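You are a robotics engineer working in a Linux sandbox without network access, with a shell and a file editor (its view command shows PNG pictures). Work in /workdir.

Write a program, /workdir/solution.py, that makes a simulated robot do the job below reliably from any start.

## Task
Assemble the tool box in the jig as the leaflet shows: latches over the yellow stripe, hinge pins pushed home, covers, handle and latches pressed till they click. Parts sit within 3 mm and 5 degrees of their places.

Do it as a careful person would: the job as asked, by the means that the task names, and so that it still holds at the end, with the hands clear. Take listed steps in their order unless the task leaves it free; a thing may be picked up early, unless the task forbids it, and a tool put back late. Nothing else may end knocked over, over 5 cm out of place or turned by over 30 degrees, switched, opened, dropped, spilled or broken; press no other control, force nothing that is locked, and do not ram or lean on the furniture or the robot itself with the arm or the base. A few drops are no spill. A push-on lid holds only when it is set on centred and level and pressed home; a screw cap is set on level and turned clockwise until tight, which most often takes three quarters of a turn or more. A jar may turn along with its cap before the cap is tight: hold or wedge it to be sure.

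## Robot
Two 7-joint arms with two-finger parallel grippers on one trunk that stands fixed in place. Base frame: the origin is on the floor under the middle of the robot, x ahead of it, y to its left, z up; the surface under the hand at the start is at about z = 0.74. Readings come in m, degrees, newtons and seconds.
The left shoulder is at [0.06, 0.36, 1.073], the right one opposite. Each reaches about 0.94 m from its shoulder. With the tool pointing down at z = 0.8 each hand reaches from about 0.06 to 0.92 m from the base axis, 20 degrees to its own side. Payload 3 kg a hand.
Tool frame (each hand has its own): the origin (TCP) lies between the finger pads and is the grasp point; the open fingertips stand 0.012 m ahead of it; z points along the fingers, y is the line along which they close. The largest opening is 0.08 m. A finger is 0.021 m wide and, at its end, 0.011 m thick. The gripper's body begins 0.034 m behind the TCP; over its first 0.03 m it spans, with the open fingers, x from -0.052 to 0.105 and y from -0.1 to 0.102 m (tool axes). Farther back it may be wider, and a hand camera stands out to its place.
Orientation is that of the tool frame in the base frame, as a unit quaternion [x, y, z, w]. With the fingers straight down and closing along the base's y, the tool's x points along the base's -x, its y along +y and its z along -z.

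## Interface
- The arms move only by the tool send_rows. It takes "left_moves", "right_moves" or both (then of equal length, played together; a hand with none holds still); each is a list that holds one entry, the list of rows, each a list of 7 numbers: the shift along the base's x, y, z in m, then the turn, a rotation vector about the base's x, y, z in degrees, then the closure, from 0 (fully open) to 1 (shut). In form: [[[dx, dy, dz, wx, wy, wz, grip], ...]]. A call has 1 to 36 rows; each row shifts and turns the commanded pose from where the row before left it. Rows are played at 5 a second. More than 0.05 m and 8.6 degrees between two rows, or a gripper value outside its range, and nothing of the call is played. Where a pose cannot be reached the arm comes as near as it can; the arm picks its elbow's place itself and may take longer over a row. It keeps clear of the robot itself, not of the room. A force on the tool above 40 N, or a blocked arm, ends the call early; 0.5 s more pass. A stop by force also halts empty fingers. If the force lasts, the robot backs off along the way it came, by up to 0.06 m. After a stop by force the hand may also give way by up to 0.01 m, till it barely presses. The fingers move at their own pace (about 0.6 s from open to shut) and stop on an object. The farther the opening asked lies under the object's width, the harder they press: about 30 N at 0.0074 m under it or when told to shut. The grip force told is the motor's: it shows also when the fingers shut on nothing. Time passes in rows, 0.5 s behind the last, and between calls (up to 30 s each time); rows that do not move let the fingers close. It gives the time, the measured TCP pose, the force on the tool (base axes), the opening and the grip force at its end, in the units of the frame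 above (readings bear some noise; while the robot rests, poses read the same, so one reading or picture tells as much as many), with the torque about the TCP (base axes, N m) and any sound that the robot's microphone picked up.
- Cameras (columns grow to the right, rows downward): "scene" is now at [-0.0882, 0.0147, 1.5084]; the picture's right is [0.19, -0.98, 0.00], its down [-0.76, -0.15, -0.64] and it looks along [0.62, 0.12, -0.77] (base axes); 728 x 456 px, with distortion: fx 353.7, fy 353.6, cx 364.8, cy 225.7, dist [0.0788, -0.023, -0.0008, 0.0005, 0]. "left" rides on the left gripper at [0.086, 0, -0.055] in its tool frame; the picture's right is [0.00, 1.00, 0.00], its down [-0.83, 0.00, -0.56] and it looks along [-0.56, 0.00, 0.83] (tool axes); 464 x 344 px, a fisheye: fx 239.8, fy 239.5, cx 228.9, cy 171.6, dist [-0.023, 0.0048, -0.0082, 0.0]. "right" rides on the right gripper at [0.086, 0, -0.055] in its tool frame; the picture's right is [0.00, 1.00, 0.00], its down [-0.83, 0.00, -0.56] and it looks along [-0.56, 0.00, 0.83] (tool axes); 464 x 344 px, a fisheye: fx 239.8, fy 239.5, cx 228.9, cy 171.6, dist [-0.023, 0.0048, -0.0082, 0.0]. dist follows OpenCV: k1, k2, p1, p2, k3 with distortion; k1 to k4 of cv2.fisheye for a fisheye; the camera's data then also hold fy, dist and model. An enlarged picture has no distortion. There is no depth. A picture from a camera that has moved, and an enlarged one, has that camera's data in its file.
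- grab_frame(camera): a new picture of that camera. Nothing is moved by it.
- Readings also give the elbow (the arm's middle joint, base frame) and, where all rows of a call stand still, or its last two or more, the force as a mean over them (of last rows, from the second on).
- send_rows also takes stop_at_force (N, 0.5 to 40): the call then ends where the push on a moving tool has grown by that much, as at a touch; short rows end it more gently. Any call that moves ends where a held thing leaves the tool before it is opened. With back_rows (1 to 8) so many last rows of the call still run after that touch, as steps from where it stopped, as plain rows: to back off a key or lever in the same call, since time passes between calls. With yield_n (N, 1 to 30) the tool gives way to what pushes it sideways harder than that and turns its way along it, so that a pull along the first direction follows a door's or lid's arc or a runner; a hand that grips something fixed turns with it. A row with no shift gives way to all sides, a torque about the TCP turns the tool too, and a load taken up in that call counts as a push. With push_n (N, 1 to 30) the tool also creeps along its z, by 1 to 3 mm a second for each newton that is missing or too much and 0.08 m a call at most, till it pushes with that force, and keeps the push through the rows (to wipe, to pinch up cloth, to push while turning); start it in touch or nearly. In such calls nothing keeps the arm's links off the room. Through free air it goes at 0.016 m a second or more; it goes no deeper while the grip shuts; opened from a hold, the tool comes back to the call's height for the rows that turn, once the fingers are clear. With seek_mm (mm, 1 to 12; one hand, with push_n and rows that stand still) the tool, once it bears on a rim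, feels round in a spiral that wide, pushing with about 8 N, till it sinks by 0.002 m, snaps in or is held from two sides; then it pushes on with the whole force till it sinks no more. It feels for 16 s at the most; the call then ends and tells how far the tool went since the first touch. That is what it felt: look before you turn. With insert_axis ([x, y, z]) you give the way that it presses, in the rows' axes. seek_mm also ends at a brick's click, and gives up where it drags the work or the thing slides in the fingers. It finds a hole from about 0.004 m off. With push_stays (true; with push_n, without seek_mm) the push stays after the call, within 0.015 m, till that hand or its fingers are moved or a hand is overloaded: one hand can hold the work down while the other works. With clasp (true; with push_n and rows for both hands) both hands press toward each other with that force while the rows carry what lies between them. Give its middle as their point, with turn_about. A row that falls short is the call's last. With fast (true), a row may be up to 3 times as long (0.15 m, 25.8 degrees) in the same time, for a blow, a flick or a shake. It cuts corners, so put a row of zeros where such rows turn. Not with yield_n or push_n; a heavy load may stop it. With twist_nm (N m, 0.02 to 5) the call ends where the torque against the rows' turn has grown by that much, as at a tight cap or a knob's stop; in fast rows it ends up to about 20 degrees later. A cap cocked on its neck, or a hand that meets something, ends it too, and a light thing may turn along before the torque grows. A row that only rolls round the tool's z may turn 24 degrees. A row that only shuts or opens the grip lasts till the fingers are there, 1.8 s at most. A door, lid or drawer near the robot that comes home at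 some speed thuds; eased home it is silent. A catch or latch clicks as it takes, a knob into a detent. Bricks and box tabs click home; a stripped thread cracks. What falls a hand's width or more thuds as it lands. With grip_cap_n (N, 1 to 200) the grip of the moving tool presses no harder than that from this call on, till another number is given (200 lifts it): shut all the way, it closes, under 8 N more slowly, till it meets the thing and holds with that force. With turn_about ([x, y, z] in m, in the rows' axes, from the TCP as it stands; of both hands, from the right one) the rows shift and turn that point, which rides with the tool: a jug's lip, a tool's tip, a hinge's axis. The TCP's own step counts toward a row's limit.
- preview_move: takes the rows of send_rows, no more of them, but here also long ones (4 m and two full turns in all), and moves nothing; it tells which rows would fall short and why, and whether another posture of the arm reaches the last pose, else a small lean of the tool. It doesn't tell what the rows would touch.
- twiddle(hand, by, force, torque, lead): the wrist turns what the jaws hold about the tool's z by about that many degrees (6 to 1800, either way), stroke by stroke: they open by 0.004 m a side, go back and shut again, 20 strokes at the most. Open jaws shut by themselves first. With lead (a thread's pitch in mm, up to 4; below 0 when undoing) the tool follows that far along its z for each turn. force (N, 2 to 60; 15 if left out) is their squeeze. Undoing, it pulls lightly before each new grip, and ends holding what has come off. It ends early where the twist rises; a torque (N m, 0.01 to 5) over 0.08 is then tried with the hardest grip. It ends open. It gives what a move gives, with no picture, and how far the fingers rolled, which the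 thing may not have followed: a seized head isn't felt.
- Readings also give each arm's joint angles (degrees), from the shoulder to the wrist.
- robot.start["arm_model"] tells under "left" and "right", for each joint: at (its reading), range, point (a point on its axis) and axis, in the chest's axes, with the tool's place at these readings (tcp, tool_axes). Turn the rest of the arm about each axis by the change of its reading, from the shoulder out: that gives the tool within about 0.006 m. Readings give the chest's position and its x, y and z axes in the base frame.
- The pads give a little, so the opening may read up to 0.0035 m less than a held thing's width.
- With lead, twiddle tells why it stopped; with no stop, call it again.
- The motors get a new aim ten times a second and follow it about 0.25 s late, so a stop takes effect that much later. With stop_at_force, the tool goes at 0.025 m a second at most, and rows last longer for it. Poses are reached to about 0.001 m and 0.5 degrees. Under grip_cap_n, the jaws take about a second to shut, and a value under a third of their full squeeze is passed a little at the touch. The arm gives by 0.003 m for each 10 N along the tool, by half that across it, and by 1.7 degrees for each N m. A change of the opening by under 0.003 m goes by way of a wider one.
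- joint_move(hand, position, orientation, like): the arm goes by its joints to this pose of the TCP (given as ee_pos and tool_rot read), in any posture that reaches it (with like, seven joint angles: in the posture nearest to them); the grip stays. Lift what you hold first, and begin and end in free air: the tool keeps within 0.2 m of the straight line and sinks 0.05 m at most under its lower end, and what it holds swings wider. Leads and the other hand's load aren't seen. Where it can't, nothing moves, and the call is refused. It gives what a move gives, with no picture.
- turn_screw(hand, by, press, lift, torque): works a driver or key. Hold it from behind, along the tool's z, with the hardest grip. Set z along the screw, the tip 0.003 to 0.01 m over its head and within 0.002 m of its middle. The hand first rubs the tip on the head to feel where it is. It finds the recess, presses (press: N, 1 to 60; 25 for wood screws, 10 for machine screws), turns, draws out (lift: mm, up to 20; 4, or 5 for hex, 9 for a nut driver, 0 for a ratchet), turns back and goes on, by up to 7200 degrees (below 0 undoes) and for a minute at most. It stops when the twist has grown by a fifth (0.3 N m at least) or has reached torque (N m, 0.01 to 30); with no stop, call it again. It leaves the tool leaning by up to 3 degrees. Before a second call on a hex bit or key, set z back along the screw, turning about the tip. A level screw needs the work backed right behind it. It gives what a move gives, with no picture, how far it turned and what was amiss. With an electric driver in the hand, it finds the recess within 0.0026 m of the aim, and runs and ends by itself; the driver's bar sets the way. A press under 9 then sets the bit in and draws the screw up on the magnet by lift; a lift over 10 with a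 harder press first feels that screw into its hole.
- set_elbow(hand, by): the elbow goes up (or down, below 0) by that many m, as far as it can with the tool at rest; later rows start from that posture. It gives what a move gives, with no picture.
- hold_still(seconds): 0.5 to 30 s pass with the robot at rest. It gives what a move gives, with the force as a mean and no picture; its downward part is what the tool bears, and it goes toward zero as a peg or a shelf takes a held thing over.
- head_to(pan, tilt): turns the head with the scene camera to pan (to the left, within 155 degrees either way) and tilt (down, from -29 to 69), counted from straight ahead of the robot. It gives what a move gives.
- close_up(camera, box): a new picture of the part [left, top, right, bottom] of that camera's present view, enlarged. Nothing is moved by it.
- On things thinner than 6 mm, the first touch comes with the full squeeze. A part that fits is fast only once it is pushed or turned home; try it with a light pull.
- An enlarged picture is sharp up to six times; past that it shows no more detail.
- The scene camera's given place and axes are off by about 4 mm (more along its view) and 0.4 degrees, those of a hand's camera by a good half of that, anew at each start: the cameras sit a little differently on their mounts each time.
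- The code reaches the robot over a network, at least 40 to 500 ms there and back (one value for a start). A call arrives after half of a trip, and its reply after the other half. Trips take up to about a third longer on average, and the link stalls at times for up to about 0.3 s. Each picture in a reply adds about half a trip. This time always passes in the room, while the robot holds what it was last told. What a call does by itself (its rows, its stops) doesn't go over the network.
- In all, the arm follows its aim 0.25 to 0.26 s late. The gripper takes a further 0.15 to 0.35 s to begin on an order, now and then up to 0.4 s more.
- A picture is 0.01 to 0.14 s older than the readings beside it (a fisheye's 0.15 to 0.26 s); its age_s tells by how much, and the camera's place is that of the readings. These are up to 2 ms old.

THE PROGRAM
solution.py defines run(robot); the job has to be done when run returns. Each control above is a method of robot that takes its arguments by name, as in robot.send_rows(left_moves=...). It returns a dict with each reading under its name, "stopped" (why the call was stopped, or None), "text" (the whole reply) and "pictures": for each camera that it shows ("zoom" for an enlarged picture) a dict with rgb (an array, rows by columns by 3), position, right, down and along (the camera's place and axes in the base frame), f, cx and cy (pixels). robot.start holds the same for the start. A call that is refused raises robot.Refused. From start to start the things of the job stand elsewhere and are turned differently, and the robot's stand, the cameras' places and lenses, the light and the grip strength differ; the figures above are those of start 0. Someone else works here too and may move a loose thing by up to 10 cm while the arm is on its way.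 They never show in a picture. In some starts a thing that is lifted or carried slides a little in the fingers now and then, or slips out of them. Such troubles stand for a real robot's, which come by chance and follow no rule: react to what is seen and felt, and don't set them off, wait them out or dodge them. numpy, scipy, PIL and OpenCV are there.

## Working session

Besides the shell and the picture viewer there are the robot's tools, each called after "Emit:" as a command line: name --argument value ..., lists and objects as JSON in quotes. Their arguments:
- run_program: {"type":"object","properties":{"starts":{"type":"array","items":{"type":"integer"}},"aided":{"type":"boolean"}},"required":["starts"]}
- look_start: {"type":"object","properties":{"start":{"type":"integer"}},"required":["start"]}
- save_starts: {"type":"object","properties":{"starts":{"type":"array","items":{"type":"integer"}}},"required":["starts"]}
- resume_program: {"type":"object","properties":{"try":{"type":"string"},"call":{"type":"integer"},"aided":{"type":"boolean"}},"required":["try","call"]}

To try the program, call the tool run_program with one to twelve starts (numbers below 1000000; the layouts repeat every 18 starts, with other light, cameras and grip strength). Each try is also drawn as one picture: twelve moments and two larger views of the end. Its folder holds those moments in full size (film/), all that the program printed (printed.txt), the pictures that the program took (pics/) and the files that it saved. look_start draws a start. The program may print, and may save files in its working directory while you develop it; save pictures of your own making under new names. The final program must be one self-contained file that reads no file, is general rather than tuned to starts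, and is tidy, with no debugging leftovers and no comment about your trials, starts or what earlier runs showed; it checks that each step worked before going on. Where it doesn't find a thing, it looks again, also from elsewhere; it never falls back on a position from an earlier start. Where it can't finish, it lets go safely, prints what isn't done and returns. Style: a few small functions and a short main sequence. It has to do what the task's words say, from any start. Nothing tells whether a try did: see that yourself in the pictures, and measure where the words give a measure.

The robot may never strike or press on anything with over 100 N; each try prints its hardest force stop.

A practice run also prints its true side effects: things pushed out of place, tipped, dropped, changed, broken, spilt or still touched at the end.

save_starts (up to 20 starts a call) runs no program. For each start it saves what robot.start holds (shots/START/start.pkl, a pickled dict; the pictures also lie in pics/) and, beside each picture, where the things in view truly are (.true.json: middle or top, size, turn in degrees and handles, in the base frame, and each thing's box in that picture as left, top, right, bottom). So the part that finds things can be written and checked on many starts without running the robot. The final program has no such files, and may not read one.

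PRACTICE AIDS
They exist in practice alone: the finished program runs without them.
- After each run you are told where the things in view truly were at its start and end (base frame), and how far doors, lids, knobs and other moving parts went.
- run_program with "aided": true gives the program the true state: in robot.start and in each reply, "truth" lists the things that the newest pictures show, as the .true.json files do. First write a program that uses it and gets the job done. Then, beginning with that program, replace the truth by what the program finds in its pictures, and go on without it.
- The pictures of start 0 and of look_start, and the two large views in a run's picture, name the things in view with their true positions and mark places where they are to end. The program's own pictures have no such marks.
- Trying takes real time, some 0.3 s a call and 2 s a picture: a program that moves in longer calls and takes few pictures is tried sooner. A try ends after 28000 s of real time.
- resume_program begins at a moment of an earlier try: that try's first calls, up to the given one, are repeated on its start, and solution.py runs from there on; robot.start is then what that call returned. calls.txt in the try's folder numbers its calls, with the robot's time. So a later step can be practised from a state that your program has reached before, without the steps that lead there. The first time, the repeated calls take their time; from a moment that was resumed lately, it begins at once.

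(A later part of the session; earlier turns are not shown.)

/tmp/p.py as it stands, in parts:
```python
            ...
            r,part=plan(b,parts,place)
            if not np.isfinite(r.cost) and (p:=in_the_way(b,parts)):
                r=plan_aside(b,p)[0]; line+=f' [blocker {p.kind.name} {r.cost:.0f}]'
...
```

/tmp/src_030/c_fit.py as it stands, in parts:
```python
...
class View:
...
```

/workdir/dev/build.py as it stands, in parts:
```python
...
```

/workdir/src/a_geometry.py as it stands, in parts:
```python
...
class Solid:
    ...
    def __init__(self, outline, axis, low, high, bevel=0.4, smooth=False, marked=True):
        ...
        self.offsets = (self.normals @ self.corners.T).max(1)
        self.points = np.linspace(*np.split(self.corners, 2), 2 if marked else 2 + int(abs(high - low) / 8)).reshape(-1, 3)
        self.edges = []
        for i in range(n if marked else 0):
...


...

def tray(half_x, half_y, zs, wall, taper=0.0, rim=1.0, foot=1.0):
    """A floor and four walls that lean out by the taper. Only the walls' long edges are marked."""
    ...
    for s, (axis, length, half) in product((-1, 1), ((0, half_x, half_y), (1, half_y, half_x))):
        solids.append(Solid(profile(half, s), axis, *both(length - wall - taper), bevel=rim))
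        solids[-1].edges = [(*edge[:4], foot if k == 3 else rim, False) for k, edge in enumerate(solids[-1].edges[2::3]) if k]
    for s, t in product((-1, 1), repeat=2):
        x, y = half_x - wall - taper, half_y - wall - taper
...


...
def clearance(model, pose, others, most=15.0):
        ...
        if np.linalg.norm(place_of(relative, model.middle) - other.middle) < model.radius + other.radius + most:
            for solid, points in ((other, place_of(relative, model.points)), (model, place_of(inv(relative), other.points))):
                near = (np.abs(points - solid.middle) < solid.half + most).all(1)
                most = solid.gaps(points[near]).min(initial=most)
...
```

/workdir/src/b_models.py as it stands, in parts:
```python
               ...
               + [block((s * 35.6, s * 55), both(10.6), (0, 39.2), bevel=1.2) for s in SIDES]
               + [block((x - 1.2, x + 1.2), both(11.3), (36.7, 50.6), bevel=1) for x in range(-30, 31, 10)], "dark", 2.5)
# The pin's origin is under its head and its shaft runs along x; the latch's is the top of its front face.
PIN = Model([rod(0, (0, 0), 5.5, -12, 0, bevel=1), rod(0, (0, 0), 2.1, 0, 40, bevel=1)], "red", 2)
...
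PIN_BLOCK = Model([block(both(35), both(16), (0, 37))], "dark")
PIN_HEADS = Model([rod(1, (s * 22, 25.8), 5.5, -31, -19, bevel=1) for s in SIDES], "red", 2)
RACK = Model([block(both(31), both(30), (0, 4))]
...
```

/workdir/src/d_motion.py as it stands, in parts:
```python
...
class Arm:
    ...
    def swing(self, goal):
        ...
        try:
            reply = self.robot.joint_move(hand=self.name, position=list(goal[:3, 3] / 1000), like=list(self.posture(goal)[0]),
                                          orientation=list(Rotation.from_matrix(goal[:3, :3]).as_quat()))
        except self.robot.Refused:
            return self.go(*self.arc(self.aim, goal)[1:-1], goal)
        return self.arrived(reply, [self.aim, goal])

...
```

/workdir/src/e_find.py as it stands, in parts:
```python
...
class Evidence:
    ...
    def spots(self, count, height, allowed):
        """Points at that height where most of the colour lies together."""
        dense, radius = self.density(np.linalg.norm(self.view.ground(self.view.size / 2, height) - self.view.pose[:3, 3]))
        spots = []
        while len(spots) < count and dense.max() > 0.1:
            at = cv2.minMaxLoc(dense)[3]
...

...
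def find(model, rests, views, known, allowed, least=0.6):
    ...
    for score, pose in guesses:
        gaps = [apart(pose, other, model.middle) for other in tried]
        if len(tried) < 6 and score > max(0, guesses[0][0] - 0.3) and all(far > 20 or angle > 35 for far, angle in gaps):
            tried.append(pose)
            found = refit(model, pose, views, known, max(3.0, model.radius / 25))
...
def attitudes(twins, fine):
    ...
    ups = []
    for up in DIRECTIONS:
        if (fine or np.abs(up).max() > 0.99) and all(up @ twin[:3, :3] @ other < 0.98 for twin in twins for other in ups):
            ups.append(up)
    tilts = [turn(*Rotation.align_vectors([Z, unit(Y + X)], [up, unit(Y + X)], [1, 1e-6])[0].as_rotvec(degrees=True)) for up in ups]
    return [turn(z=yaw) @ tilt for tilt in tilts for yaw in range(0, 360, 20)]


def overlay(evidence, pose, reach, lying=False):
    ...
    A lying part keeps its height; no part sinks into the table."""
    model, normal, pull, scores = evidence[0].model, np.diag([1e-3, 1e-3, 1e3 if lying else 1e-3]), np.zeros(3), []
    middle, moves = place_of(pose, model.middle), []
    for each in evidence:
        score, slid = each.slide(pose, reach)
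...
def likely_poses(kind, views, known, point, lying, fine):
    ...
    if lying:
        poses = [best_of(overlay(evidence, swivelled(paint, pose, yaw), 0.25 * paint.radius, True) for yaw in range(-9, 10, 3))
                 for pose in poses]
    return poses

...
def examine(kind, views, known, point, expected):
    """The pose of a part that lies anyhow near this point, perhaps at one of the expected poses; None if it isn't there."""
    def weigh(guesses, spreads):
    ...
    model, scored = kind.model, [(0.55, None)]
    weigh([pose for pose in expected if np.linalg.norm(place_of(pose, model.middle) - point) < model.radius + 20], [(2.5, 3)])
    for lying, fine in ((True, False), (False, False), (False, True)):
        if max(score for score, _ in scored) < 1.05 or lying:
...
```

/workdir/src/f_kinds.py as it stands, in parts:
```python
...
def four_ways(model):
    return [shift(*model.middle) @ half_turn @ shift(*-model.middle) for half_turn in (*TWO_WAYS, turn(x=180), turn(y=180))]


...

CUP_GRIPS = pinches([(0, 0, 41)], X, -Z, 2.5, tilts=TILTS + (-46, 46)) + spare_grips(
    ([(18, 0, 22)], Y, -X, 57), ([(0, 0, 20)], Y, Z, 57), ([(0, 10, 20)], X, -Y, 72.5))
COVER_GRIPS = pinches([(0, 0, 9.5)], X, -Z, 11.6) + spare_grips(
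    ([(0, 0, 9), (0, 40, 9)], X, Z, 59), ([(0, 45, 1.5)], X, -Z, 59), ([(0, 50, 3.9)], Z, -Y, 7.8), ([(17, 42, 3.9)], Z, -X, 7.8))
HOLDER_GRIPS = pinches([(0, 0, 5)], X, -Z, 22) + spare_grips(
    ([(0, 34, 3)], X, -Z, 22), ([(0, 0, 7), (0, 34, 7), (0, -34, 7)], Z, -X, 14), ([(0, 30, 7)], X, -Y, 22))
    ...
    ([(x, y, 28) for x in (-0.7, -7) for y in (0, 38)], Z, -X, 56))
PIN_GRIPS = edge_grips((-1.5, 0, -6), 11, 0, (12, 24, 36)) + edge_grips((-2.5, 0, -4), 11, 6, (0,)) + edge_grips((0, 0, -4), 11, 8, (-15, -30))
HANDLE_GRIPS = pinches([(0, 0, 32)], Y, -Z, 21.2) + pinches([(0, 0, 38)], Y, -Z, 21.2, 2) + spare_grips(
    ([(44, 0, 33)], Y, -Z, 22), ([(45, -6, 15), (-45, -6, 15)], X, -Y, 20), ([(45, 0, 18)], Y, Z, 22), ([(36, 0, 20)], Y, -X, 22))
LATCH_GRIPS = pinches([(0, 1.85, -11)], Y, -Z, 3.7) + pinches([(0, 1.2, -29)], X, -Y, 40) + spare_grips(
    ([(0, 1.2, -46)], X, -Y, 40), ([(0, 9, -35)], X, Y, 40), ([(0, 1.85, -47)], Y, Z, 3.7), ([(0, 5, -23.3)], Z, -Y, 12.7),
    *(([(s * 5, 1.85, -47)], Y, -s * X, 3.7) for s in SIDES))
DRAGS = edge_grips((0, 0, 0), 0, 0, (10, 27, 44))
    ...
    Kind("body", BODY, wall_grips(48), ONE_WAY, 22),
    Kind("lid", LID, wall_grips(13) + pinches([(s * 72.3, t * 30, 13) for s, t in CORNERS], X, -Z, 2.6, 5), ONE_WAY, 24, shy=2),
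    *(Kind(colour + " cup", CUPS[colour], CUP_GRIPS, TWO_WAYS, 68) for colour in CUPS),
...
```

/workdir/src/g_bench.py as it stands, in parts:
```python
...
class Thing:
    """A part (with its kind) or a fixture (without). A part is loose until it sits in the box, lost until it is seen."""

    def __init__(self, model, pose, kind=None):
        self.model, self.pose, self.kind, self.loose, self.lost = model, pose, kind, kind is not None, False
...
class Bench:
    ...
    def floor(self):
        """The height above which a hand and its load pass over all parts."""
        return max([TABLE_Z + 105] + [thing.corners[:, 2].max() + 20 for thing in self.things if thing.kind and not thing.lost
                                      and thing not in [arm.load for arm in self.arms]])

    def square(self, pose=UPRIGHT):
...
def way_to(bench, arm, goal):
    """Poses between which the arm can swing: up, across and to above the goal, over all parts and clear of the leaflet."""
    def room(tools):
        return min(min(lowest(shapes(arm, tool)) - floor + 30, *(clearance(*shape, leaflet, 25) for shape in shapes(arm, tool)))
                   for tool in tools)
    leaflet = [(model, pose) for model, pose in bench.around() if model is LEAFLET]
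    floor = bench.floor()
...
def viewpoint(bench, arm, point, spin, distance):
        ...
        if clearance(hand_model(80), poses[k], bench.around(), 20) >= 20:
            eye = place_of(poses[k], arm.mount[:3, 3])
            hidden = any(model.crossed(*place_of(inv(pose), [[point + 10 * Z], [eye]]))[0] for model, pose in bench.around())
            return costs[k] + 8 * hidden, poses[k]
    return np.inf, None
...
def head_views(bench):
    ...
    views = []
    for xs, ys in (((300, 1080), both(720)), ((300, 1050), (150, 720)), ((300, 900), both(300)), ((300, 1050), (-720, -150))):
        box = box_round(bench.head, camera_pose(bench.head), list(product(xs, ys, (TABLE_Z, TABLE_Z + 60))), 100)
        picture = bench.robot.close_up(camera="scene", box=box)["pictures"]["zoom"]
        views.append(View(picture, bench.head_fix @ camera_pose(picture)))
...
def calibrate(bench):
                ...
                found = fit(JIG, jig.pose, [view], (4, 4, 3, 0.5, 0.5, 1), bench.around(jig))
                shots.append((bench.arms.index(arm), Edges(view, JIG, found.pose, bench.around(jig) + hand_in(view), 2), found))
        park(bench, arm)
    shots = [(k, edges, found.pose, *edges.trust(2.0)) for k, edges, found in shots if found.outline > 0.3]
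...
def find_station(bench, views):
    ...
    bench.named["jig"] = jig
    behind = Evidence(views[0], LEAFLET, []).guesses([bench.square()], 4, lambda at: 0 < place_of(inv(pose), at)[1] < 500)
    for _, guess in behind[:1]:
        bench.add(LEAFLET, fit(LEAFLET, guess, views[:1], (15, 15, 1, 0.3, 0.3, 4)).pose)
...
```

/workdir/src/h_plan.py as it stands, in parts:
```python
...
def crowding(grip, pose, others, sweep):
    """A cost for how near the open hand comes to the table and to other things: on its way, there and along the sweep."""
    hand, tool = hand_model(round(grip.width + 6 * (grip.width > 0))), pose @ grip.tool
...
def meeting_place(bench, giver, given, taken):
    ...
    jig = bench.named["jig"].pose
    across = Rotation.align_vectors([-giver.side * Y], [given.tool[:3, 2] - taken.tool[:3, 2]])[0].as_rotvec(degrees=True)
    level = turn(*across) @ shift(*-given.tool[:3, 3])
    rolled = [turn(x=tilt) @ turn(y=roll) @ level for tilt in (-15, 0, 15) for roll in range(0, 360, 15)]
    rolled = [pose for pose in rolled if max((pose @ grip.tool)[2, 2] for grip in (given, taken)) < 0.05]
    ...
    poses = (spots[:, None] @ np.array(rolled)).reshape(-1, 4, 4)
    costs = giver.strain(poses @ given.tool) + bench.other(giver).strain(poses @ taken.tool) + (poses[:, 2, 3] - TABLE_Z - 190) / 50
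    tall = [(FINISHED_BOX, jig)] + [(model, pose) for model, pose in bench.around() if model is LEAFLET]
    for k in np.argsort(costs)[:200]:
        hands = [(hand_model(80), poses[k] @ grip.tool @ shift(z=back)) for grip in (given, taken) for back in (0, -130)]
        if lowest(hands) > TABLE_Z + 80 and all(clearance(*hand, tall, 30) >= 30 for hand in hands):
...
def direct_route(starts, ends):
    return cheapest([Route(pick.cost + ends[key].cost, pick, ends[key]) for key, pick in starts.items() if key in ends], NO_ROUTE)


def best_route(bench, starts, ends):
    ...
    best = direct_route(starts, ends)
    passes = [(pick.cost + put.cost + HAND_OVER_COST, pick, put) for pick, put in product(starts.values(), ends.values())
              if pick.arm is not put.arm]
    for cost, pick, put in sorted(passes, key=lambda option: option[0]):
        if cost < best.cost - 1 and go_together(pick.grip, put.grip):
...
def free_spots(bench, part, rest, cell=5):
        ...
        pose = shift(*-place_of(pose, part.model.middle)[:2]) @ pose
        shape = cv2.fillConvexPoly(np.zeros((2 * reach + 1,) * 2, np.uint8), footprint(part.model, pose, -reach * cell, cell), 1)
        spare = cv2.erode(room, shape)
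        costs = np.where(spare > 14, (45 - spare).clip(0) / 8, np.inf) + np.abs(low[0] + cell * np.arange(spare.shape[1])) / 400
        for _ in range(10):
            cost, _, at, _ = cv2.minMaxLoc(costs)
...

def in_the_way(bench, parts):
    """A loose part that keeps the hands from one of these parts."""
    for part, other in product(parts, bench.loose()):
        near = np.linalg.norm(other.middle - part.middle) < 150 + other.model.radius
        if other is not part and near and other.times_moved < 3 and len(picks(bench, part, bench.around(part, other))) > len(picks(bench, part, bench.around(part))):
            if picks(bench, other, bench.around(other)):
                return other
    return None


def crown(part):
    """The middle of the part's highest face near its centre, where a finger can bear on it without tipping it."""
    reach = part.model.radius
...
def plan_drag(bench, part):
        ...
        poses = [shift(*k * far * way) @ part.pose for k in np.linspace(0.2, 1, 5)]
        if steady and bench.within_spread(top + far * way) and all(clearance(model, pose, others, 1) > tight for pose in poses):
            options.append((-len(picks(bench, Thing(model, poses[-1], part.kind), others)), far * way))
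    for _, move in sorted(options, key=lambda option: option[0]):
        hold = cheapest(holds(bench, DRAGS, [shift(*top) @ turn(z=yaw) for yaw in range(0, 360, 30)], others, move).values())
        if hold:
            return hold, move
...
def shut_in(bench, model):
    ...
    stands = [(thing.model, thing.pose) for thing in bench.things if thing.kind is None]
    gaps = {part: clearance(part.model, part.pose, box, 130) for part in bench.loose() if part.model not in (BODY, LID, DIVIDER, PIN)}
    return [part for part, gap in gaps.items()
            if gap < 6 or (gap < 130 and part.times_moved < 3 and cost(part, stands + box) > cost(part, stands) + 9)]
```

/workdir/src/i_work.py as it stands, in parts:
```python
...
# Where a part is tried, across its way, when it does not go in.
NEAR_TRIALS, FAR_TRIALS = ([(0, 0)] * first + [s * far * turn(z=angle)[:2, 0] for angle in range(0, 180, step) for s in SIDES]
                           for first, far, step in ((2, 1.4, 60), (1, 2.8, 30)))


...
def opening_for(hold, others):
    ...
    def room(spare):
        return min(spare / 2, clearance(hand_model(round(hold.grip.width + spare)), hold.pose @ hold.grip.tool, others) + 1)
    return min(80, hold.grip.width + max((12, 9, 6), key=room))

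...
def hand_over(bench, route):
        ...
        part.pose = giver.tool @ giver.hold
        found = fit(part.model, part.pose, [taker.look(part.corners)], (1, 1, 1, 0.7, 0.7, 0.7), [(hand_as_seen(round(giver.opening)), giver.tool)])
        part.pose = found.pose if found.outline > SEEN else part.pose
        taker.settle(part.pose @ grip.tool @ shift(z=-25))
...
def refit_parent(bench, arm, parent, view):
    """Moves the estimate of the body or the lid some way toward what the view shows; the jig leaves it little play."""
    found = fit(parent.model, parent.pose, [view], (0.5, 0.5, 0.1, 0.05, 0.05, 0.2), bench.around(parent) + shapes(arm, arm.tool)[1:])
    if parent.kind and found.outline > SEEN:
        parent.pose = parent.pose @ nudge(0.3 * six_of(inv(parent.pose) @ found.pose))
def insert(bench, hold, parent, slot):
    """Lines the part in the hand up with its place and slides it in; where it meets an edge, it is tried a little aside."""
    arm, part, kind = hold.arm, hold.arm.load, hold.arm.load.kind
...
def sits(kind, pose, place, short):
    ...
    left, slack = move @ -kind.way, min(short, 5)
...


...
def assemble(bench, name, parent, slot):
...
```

```bash
cd /workdir && cp -r src /tmp/src_031a && cat > /tmp/e3.py <<'EOF'
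exec(open('/workdir/dev/ed.py').read())
sub(A,'''        self.points = np.linspace(*np.split(self.corners, 2), 2 if marked else 2 + int(abs(high - low) / 8)).reshape(-1, 3)
''','''        layers = 2 if marked else 2 + int(abs(high - low) / 8)
        self.points = np.linspace(*np.split(self.corners, 2), layers).reshape(-1, 3)
''')
sub(A,'''        solids.append(Solid(profile(half, s), axis, *both(length - wall - taper), bevel=rim))
        solids[-1].edges = [(*edge[:4], foot if k == 3 else rim, False) for k, edge in enumerate(solids[-1].edges[2::3]) if k]
''','''        solids.append(Solid(profile(half, s), axis, *both(length - wall - taper), bevel=1))
        solids[-1].edges = solids[-1].edges[5::3]
''')
sub(A,'taper=0.0, rim=1.0, foot=1.0):','taper=0.0):')
sub(A,'''            for solid, points in ((other, place_of(relative, model.points)), (model, place_of(inv(relative), other.points))):
''','''            own, theirs = place_of(relative, model.points), place_of(inv(relative), other.points)
            for solid, points in ((other, own), (model, theirs)):
''')
sub(B,'''               + [block((x - 1.2, x + 1.2), both(11.3), (36.7, 50.6), bevel=1) for x in range(-30, 31, 10)], "dark", 2.5)''',
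'''               + [block((x - 1.2, x + 1.2), both(11.3), (36.7, 50.6), bevel=1) for x in range(-30, 31, 10)],
               "dark", 2.5)''')
sub(B,'PIN_HEADS','HEADS_IN_BLOCK',0); sub(G,'PIN_HEADS','HEADS_IN_BLOCK',0)
sub(D,'''        try:
            reply = self.robot.joint_move(hand=self.name, position=list(goal[:3, 3] / 1000), like=list(self.posture(goal)[0]),
                                          orientation=list(Rotation.from_matrix(goal[:3, :3]).as_quat()))
''','''        try:
            reply = self.robot.joint_move(hand=self.name, position=list(goal[:3, 3] / 1000),
                                          orientation=list(Rotation.from_matrix(goal[:3, :3]).as_quat()),
                                          like=list(self.posture(goal)[0]))
''')
sub(E_,'''        dense, radius = self.density(np.linalg.norm(self.view.ground(self.view.size / 2, height) - self.view.pose[:3, 3]))
        spots = []
''','''        distance = np.linalg.norm(self.view.ground(self.view.size / 2, height) - self.view.pose[:3, 3])
        (dense, radius), spots = self.density(distance), []
''')
sub(E_,'''        gaps = [apart(pose, other, model.middle) for other in tried]
        if len(tried) < 6 and score > max(0, guesses[0][0] - 0.3) and all(far > 20 or angle > 35 for far, angle in gaps):
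''','''        new = all(far > 20 or angle > 35 for far, angle in (apart(pose, other, model.middle) for other in tried))
        if new and len(tried) < 6 and score > max(0, guesses[0][0] - 0.3):
''')
sub(E_,'''    for up in DIRECTIONS:
        if (fine or np.abs(up).max() > 0.99) and all(up @ twin[:3, :3] @ other < 0.98 for twin in twins for other in ups):
            ups.append(up)
    tilts = [turn(*Rotation.align_vectors([Z, unit(Y + X)], [up, unit(Y + X)], [1, 1e-6])[0].as_rotvec(degrees=True)) for up in ups]
    return [turn(z=yaw) @ tilt for tilt in tilts for yaw in range(0, 360, 20)]
''','''    for up in DIRECTIONS if fine else DIRECTIONS[np.abs(DIRECTIONS).max(1) > 0.99]:
        if all(up @ twin[:3, :3] @ other < 0.98 for twin in twins for other in ups):
            ups.append(up)
    tilts = [Rotation.align_vectors([Z, unit(Y + X)], [up, unit(Y + X)], [1, 1e-6])[0] for up in ups]
    return [turn(z=yaw) @ turn(*tilt.as_rotvec(degrees=True)) for tilt in tilts for yaw in range(0, 360, 20)]
''')
sub(E_,'''    model, normal, pull, scores = evidence[0].model, np.diag([1e-3, 1e-3, 1e3 if lying else 1e-3]), np.zeros(3), []
    middle, moves = place_of(pose, model.middle), []
''','''    model, scores, moves = evidence[0].model, [], []
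    normal, pull = np.diag([1e-3, 1e-3, 1e3 if lying else 1e-3]), np.zeros(3)
''')
sub(E_,'''        poses = [best_of(overlay(evidence, swivelled(paint, pose, yaw), 0.25 * paint.radius, True) for yaw in range(-9, 10, 3))
                 for pose in poses]
''','''        poses = [best_of(overlay(evidence, swivelled(paint, pose, yaw), 0.25 * paint.radius, True)
                         for yaw in range(-9, 10, 3)) for pose in poses]
''')
sub(E_,'''    """The pose of a part that lies anyhow near this point, perhaps at one of the expected poses; None if it isn't there."""''',
'''    """The pose of a part that lies anyhow near this point, perhaps as expected; None if it isn't there."""''')
sub(E_,'''    weigh([pose for pose in expected if np.linalg.norm(place_of(pose, model.middle) - point) < model.radius + 20], [(2.5, 3)])
''','''    near = [pose for pose in expected if np.linalg.norm(place_of(pose, model.middle) - point) < model.radius + 20]
    weigh(near, [(2.5, 3)])
''')
sub(F,'''    return [shift(*model.middle) @ half_turn @ shift(*-model.middle) for half_turn in (*TWO_WAYS, turn(x=180), turn(y=180))]
''','''    """The model as it is, and turned over about each of its axes."""
    return [shift(*model.middle) @ flip @ shift(*-model.middle) for flip in (*TWO_WAYS, turn(x=180), turn(y=180))]
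''')
sub(F,'''([(0, 45, 1.5)], X, -Z, 59), ([(0, 50, 3.9)]''','''([(0, 45, 1.5)], X, -Z, 59),
    ([(0, 50, 3.9)]''')
sub(F,'''PIN_GRIPS = edge_grips((-1.5, 0, -6), 11, 0, (12, 24, 36)) + edge_grips((-2.5, 0, -4), 11, 6, (0,)) + edge_grips((0, 0, -4), 11, 8, (-15, -30))
''','''PIN_GRIPS = (edge_grips((-1.5, 0, -6), 11, 0, (12, 24, 36)) + edge_grips((-2.5, 0, -4), 11, 6, (0,))
             + edge_grips((0, 0, -4), 11, 8, (-15, -30)))
''')
sub(F,'''X, -Y, 20), ([(45, 0, 18)]''','''X, -Y, 20),
    ([(45, 0, 18)]''')
sub(F,'''Y, Z, 3.7), ([(0, 5, -23.3)], Z, -Y, 12.7),
    *((''','''Y, Z, 3.7),
    ([(0, 5, -23.3)], Z, -Y, 12.7), *((''')
sub(F,'''    Kind("lid", LID, wall_grips(13) + pinches([(s * 72.3, t * 30, 13) for s, t in CORNERS], X, -Z, 2.6, 5), ONE_WAY, 24, shy=2),''','''    Kind("lid", LID, LID_GRIPS, ONE_WAY, 24, shy=2),''')
sub(F,'''CUP_GRIPS = ''','''LID_GRIPS = wall_grips(13) + pinches([(s * 72.3, t * 30, 13) for s, t in CORNERS], X, -Z, 2.6, 5)
CUP_GRIPS = ''')
sub(G,'''"""A part (with its kind) or a fixture (without). A part is loose until it sits in the box, lost until it is seen."""''',
'''"""A part (with its kind) or a fixture (without).

    A part is loose until it sits in the box, lost until it is seen, and caught if it would not come up."""''')
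sub(G,'''        return max([TABLE_Z + 105] + [thing.corners[:, 2].max() + 20 for thing in self.things if thing.kind and not thing.lost
                                      and thing not in [arm.load for arm in self.arms]])
''','''        stands = [thing for thing in self.things if thing.kind is None]
        tops = [place_of(pose, model.corners)[:, 2].max() for model, pose in self.around(*stands)]
        return max([TABLE_Z + 85] + tops) + 20
''')
sub(G,'''    """Poses between which the arm can swing: up, across and to above the goal, over all parts and clear of the leaflet."""
    def room(tools):
        return min(min(lowest(shapes(arm, tool)) - floor + 30, *(clearance(*shape, leaflet, 25) for shape in shapes(arm, tool)))
                   for tool in tools)
''','''    """Poses between which the arm can swing to above the goal, over all parts and clear of the leaflet."""
    def room(tools):
        placed = [shape for tool in tools for shape in shapes(arm, tool)]
        return min(lowest(placed) - floor + 30, *(clearance(*shape, leaflet, 25) for shape in placed))

''')
sub(G,'''            eye = place_of(poses[k], arm.mount[:3, 3])
            hidden = any(model.crossed(*place_of(inv(pose), [[point + 10 * Z], [eye]]))[0] for model, pose in bench.around())
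''','''            sight = [[point + 10 * Z], [place_of(poses[k], arm.mount[:3, 3])]]
            hidden = any(model.crossed(*place_of(inv(pose), sight))[0] for model, pose in bench.around())
''')
sub(G,'''    for xs, ys in (((300, 1080), both(720)), ((300, 1050), (150, 720)), ((300, 900), both(300)), ((300, 1050), (-720, -150))):
        box = box_round(bench.head, camera_pose(bench.head), list(product(xs, ys, (TABLE_Z, TABLE_Z + 60))), 100)
''','''    for far, ys in ((1080, both(720)), (1050, (150, 720)), (900, both(300)), (1050, (-720, -150))):
        corners = list(product((300, far), ys, (TABLE_Z, TABLE_Z + 60)))
        box = box_round(bench.head, camera_pose(bench.head), corners, 100)
''')
sub(G,'''                shots.append((bench.arms.index(arm), Edges(view, JIG, found.pose, bench.around(jig) + hand_in(view), 2), found))
''','''                edges = Edges(view, JIG, found.pose, bench.around(jig) + hand_in(view), 2)
                shots.append((bench.arms.index(arm), edges, found))
''')
sub(G,'''    behind = Evidence(views[0], LEAFLET, []).guesses([bench.square()], 4, lambda at: 0 < place_of(inv(pose), at)[1] < 500)
''','''    sheet = Evidence(views[0], LEAFLET, [])
    behind = sheet.guesses([bench.square()], 4, lambda at: 0 < place_of(inv(pose), at)[1] < 500)
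''')
sub(H,'''    """A cost for how near the open hand comes to the table and to other things: on its way, there and along the sweep."""''',
'''    """A cost for how near the open hand comes to the table and other things: on its way, there and along the sweep."""''')
sub(H,'''    across = Rotation.align_vectors([-giver.side * Y], [given.tool[:3, 2] - taken.tool[:3, 2]])[0].as_rotvec(degrees=True)
    level = turn(*across) @ shift(*-given.tool[:3, 3])
''','''    across = Rotation.align_vectors([-giver.side * Y], [given.tool[:3, 2] - taken.tool[:3, 2]])[0]
    level = turn(*across.as_rotvec(degrees=True)) @ shift(*-given.tool[:3, 3])
''')
sub(H,'''    costs = giver.strain(poses @ given.tool) + bench.other(giver).strain(poses @ taken.tool) + (poses[:, 2, 3] - TABLE_Z - 190) / 50
''','''    costs = giver.strain(poses @ given.tool) + bench.other(giver).strain(poses @ taken.tool)
    costs += (poses[:, 2, 3] - TABLE_Z - 190) / 50
''')
sub(H,'''shift(z=back)) for grip in (given, taken) for back in (0, -130)]''','''shift(z=z)) for grip in (given, taken) for z in (0, -130)]''')
sub(H,'''    return cheapest([Route(pick.cost + ends[key].cost, pick, ends[key]) for key, pick in starts.items() if key in ends], NO_ROUTE)
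''','''    routes = [Route(pick.cost + ends[key].cost, pick, ends[key]) for key, pick in starts.items() if key in ends]
    return cheapest(routes, NO_ROUTE)
''')
sub(H,'''    passes = [(pick.cost + put.cost + HAND_OVER_COST, pick, put) for pick, put in product(starts.values(), ends.values())
              if pick.arm is not put.arm]
''','''    passes = [(pick.cost + put.cost + HAND_OVER_COST, pick, put)
              for pick, put in product(starts.values(), ends.values()) if pick.arm is not put.arm]
''')
sub(H,'''        shape = cv2.fillConvexPoly(np.zeros((2 * reach + 1,) * 2, np.uint8), footprint(part.model, pose, -reach * cell, cell), 1)
        spare = cv2.erode(room, shape)
        costs = np.where(spare > 14, (45 - spare).clip(0) / 8, np.inf) + np.abs(low[0] + cell * np.arange(spare.shape[1])) / 400
''','''        outline = footprint(part.model, pose, -reach * cell, cell)
        spare = cv2.erode(room, cv2.fillConvexPoly(np.zeros((2 * reach + 1,) * 2, np.uint8), outline, 1))
        sideways = np.abs(low[0] + cell * np.arange(spare.shape[1]))
        costs = np.where(spare > 14, (45 - spare).clip(0) / 8, np.inf) + sideways / 400
''')
func(H,'in_the_way','''
def in_the_way(bench, parts):
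    """A loose part that keeps the hands from one of these parts."""
    def ways(part, *left_out):
        return len(picks(bench, part, bench.around(part, *left_out)))

    for part, other in product(parts, bench.loose()):
        near = other is not part and np.linalg.norm(other.middle - part.middle) < 150 + other.model.radius
        if near and other.times_moved < 3 and ways(part, other) > ways(part) and ways(other):
            return other
    return None
''')
sub(H,'''        if steady and bench.within_spread(top + far * way) and all(clearance(model, pose, others, 1) > tight for pose in poses):
            options.append((-len(picks(bench, Thing(model, poses[-1], part.kind), others)), far * way))
    for _, move in sorted(options, key=lambda option: option[0]):
        hold = cheapest(holds(bench, DRAGS, [shift(*top) @ turn(z=yaw) for yaw in range(0, 360, 30)], others, move).values())
''','''        free = all(clearance(model, pose, others, 1) > tight for pose in poses)
        if steady and free and bench.within_spread(top + far * way):
            options.append((-len(picks(bench, Thing(model, poses[-1], part.kind), others)), far * way))
    all_round = [shift(*top) @ turn(z=yaw) for yaw in range(0, 360, 30)]
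    for _, move in sorted(options, key=lambda option: option[0]):
        hold = cheapest(holds(bench, DRAGS, all_round, others, move).values())
''')
sub(H,'''    gaps = {part: clearance(part.model, part.pose, box, 130) for part in bench.loose() if part.model not in (BODY, LID, DIVIDER, PIN)}
''','''    gaps = {part: clearance(part.model, part.pose, box, 130)
            for part in bench.loose() if part.model not in (BODY, LID, DIVIDER, PIN)}
''')
sub(I,'''NEAR_TRIALS, FAR_TRIALS = ([(0, 0)] * first + [s * far * turn(z=angle)[:2, 0] for angle in range(0, 180, step) for s in SIDES]
                           for first, far, step in ((2, 1.4, 60), (1, 2.8, 30)))
''','''NEAR_TRIALS = [(0, 0)] * 2 + [s * 1.4 * turn(z=angle)[:2, 0] for angle in range(0, 180, 60) for s in SIDES]
FAR_TRIALS = [(0, 0)] + [s * 2.8 * turn(z=angle)[:2, 0] for angle in range(0, 180, 30) for s in SIDES]
''')
sub(I,'''        return min(spare / 2, clearance(hand_model(round(hold.grip.width + spare)), hold.pose @ hold.grip.tool, others) + 1)
''','''        hand = hand_model(round(hold.grip.width + spare))
        return min(spare / 2, clearance(hand, hold.pose @ hold.grip.tool, others) + 1)
''')
sub(I,'''        found = fit(part.model, part.pose, [taker.look(part.corners)], (1, 1, 1, 0.7, 0.7, 0.7), [(hand_as_seen(round(giver.opening)), giver.tool)])
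''','''        fingers = [(hand_as_seen(round(giver.opening)), giver.tool)]
        found = fit(part.model, part.pose, [taker.look(part.corners)], (1, 1, 1, 0.7, 0.7, 0.7), fingers)
''')
sub(I,'''    found = fit(parent.model, parent.pose, [view], (0.5, 0.5, 0.1, 0.05, 0.05, 0.2), bench.around(parent) + shapes(arm, arm.tool)[1:])
''','''    others = bench.around(parent) + shapes(arm, arm.tool)[1:]
    found = fit(parent.model, parent.pose, [view], (0.5, 0.5, 0.1, 0.05, 0.05, 0.2), others)
''')
sub(I,'''    """Lines the part in the hand up with its place and slides it in; where it meets an edge, it is tried a little aside."""''',
'''    """Lines the part in the hand up with its place and slides it in; if it meets an edge, tries a little aside."""''')
sub(I,'''    return -6 < left < short and np.linalg.norm(move + left * kind.way) < slack + 0.5 and apart(off, place)[1] < 2 * slack
''','''    in_line = np.linalg.norm(move + left * kind.way) < slack + 0.5 and apart(off, place)[1] < 2 * slack
    return in_line and -6 < left < short
''')
sub(I,'''            if has_entered(kind, part.pose, place) and (part.times_pushed < 2 or not picks(bench, part, bench.around(part))):
                return finish(bench, part, place)
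''','''            take_out = part.times_pushed > 1 and picks(bench, part, bench.around(part))
            if has_entered(kind, part.pose, place) and not take_out:
                return finish(bench, part, place)
''')
EOF
python /tmp/e3.py && python dev/build.py && awk 'length>120{print FILENAME": "FNR": "length}' src/*.py; grep -n "rim\b\|foot\b" src/*.py; cat > /tmp/cmp.py <<'EOF'
import glob,numpy as np
def load(d):
    g={}
    exec(''.join(open(f).read() for f in sorted(glob.glob(d+'/*.py'))),g); return g
a,b=load('/tmp/src_031a'),load('/workdir/src')
for k,v in a.items():
    if isinstance(v,a['Model']) and k in b: assert np.allclose(v.marks,b[k].marks) and np.allclose(v.points,b[k].points),k
for c in a['CUPS']: assert np.allclose(a['CUPS'][c].marks,b['CUPS'][c].marks)
for k in a['KINDS']:
    print(k,len(a['KINDS'][k].grips),len(b['KINDS'][k].grips),end='; ')
    for f in (0,1): assert np.allclose(a['attitudes'](a['KINDS'][k].twins,f),b['attitudes'](b['KINDS'][k].twins,f))
EOF
python /tmp/cmp.py; python dev/p.py 0 1; python /tmp/t4.py 029_start32:627,88
```

```text
src/g_bench.py: 220: 124
body 102 102; lid 180 180; yellow cup 60 60; red cup 60 60; cover 78 78; holder 81 81; divider 109 109; pin 12 12; handle 87 87; latch 104 104; 0 pin:l9(10,333,101)>l6(0,552,-34)=14 hol:r4(16,465,57)>r9(15,657,70)=13 lat:r7(7,411,76)>r5(15,429,11)@=32 t=22
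1 bod:l10(24,703,92)>l2(24,582,-58)=12 pin:l6(10,458,84)>l8(10,666,-34)=14 pin:r3(30,624,122)>r11(30,680,-53)=14 pin push:r6(30,677,-53) han:r8(45,582,-85)~l2(36,638,119)=13 lat:l2(38,619,11)~r8(24,686,-23)=18 lat:l6(11,471,48)~r6(11,673,-6)=17 t=20
32 88 latch [ 808. -165.  748.] up [ 0.03 -1.    0.05] yaw -77 q 0.78 0.79 t 7 | old (([ 807.7, -164.7, 758.2]), [-0.02, 1.0, 0.04], 103) real 15
32 627 lid [ 772. -354.  756.] up [-0. -0.  1.] yaw -80 q 0.86 0.79 t 26 | old (([ 768.6, -354.9, 758.8]), [-0.01, 0.05, -1.0], -81) real 149
```

```bash
cd /workdir && python /tmp/t5.py 029_start32:88
```

```text
  0.51 [ 815. -160.  747.] up [0.01 1.   0.05] yaw 104 uns 3.3 [ 60 200 100 230]
  0.45 [ 809. -168.  777.] up [0.14 0.14 0.98] yaw 102 uns 0.0 [ 66 277  93 253]
  1.26 [ 808. -165.  748.] up [ 0.03 -1.    0.05] yaw -77 uns 2.6 [236 297 108 133]
  1.25 [ 808. -165.  748.] up [-0.03 -1.   -0.05] yaw 102 uns 5.6 [233 289 100 128]
  0.55 [ 814. -163.  767.] up [-0.07  0.08 -0.99] yaw 101 uns 5.0 [ 86 319 120 249]
  0.61 [ 813. -163.  772.] up [ 0.09 -0.06 -0.99] yaw -77 uns 0.2 [128 334 121 314]
  1.21 [ 808. -165.  758.] up [-0.03  1.    0.04] yaw 102 uns 2.4 [273 304 161 290]
  1.04 [ 808. -165.  758.] up [ 0.04  1.   -0.05] yaw -77 uns 3.2 [216 287 131 258]
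  1.27 [ 808. -165.  748.] up [-0.03 -1.   -0.05] yaw 102 uns 5.6 [235 288 102 128]
[ 808. -165.  748.] up [ 0.03 -1.    0.05] yaw -77
```

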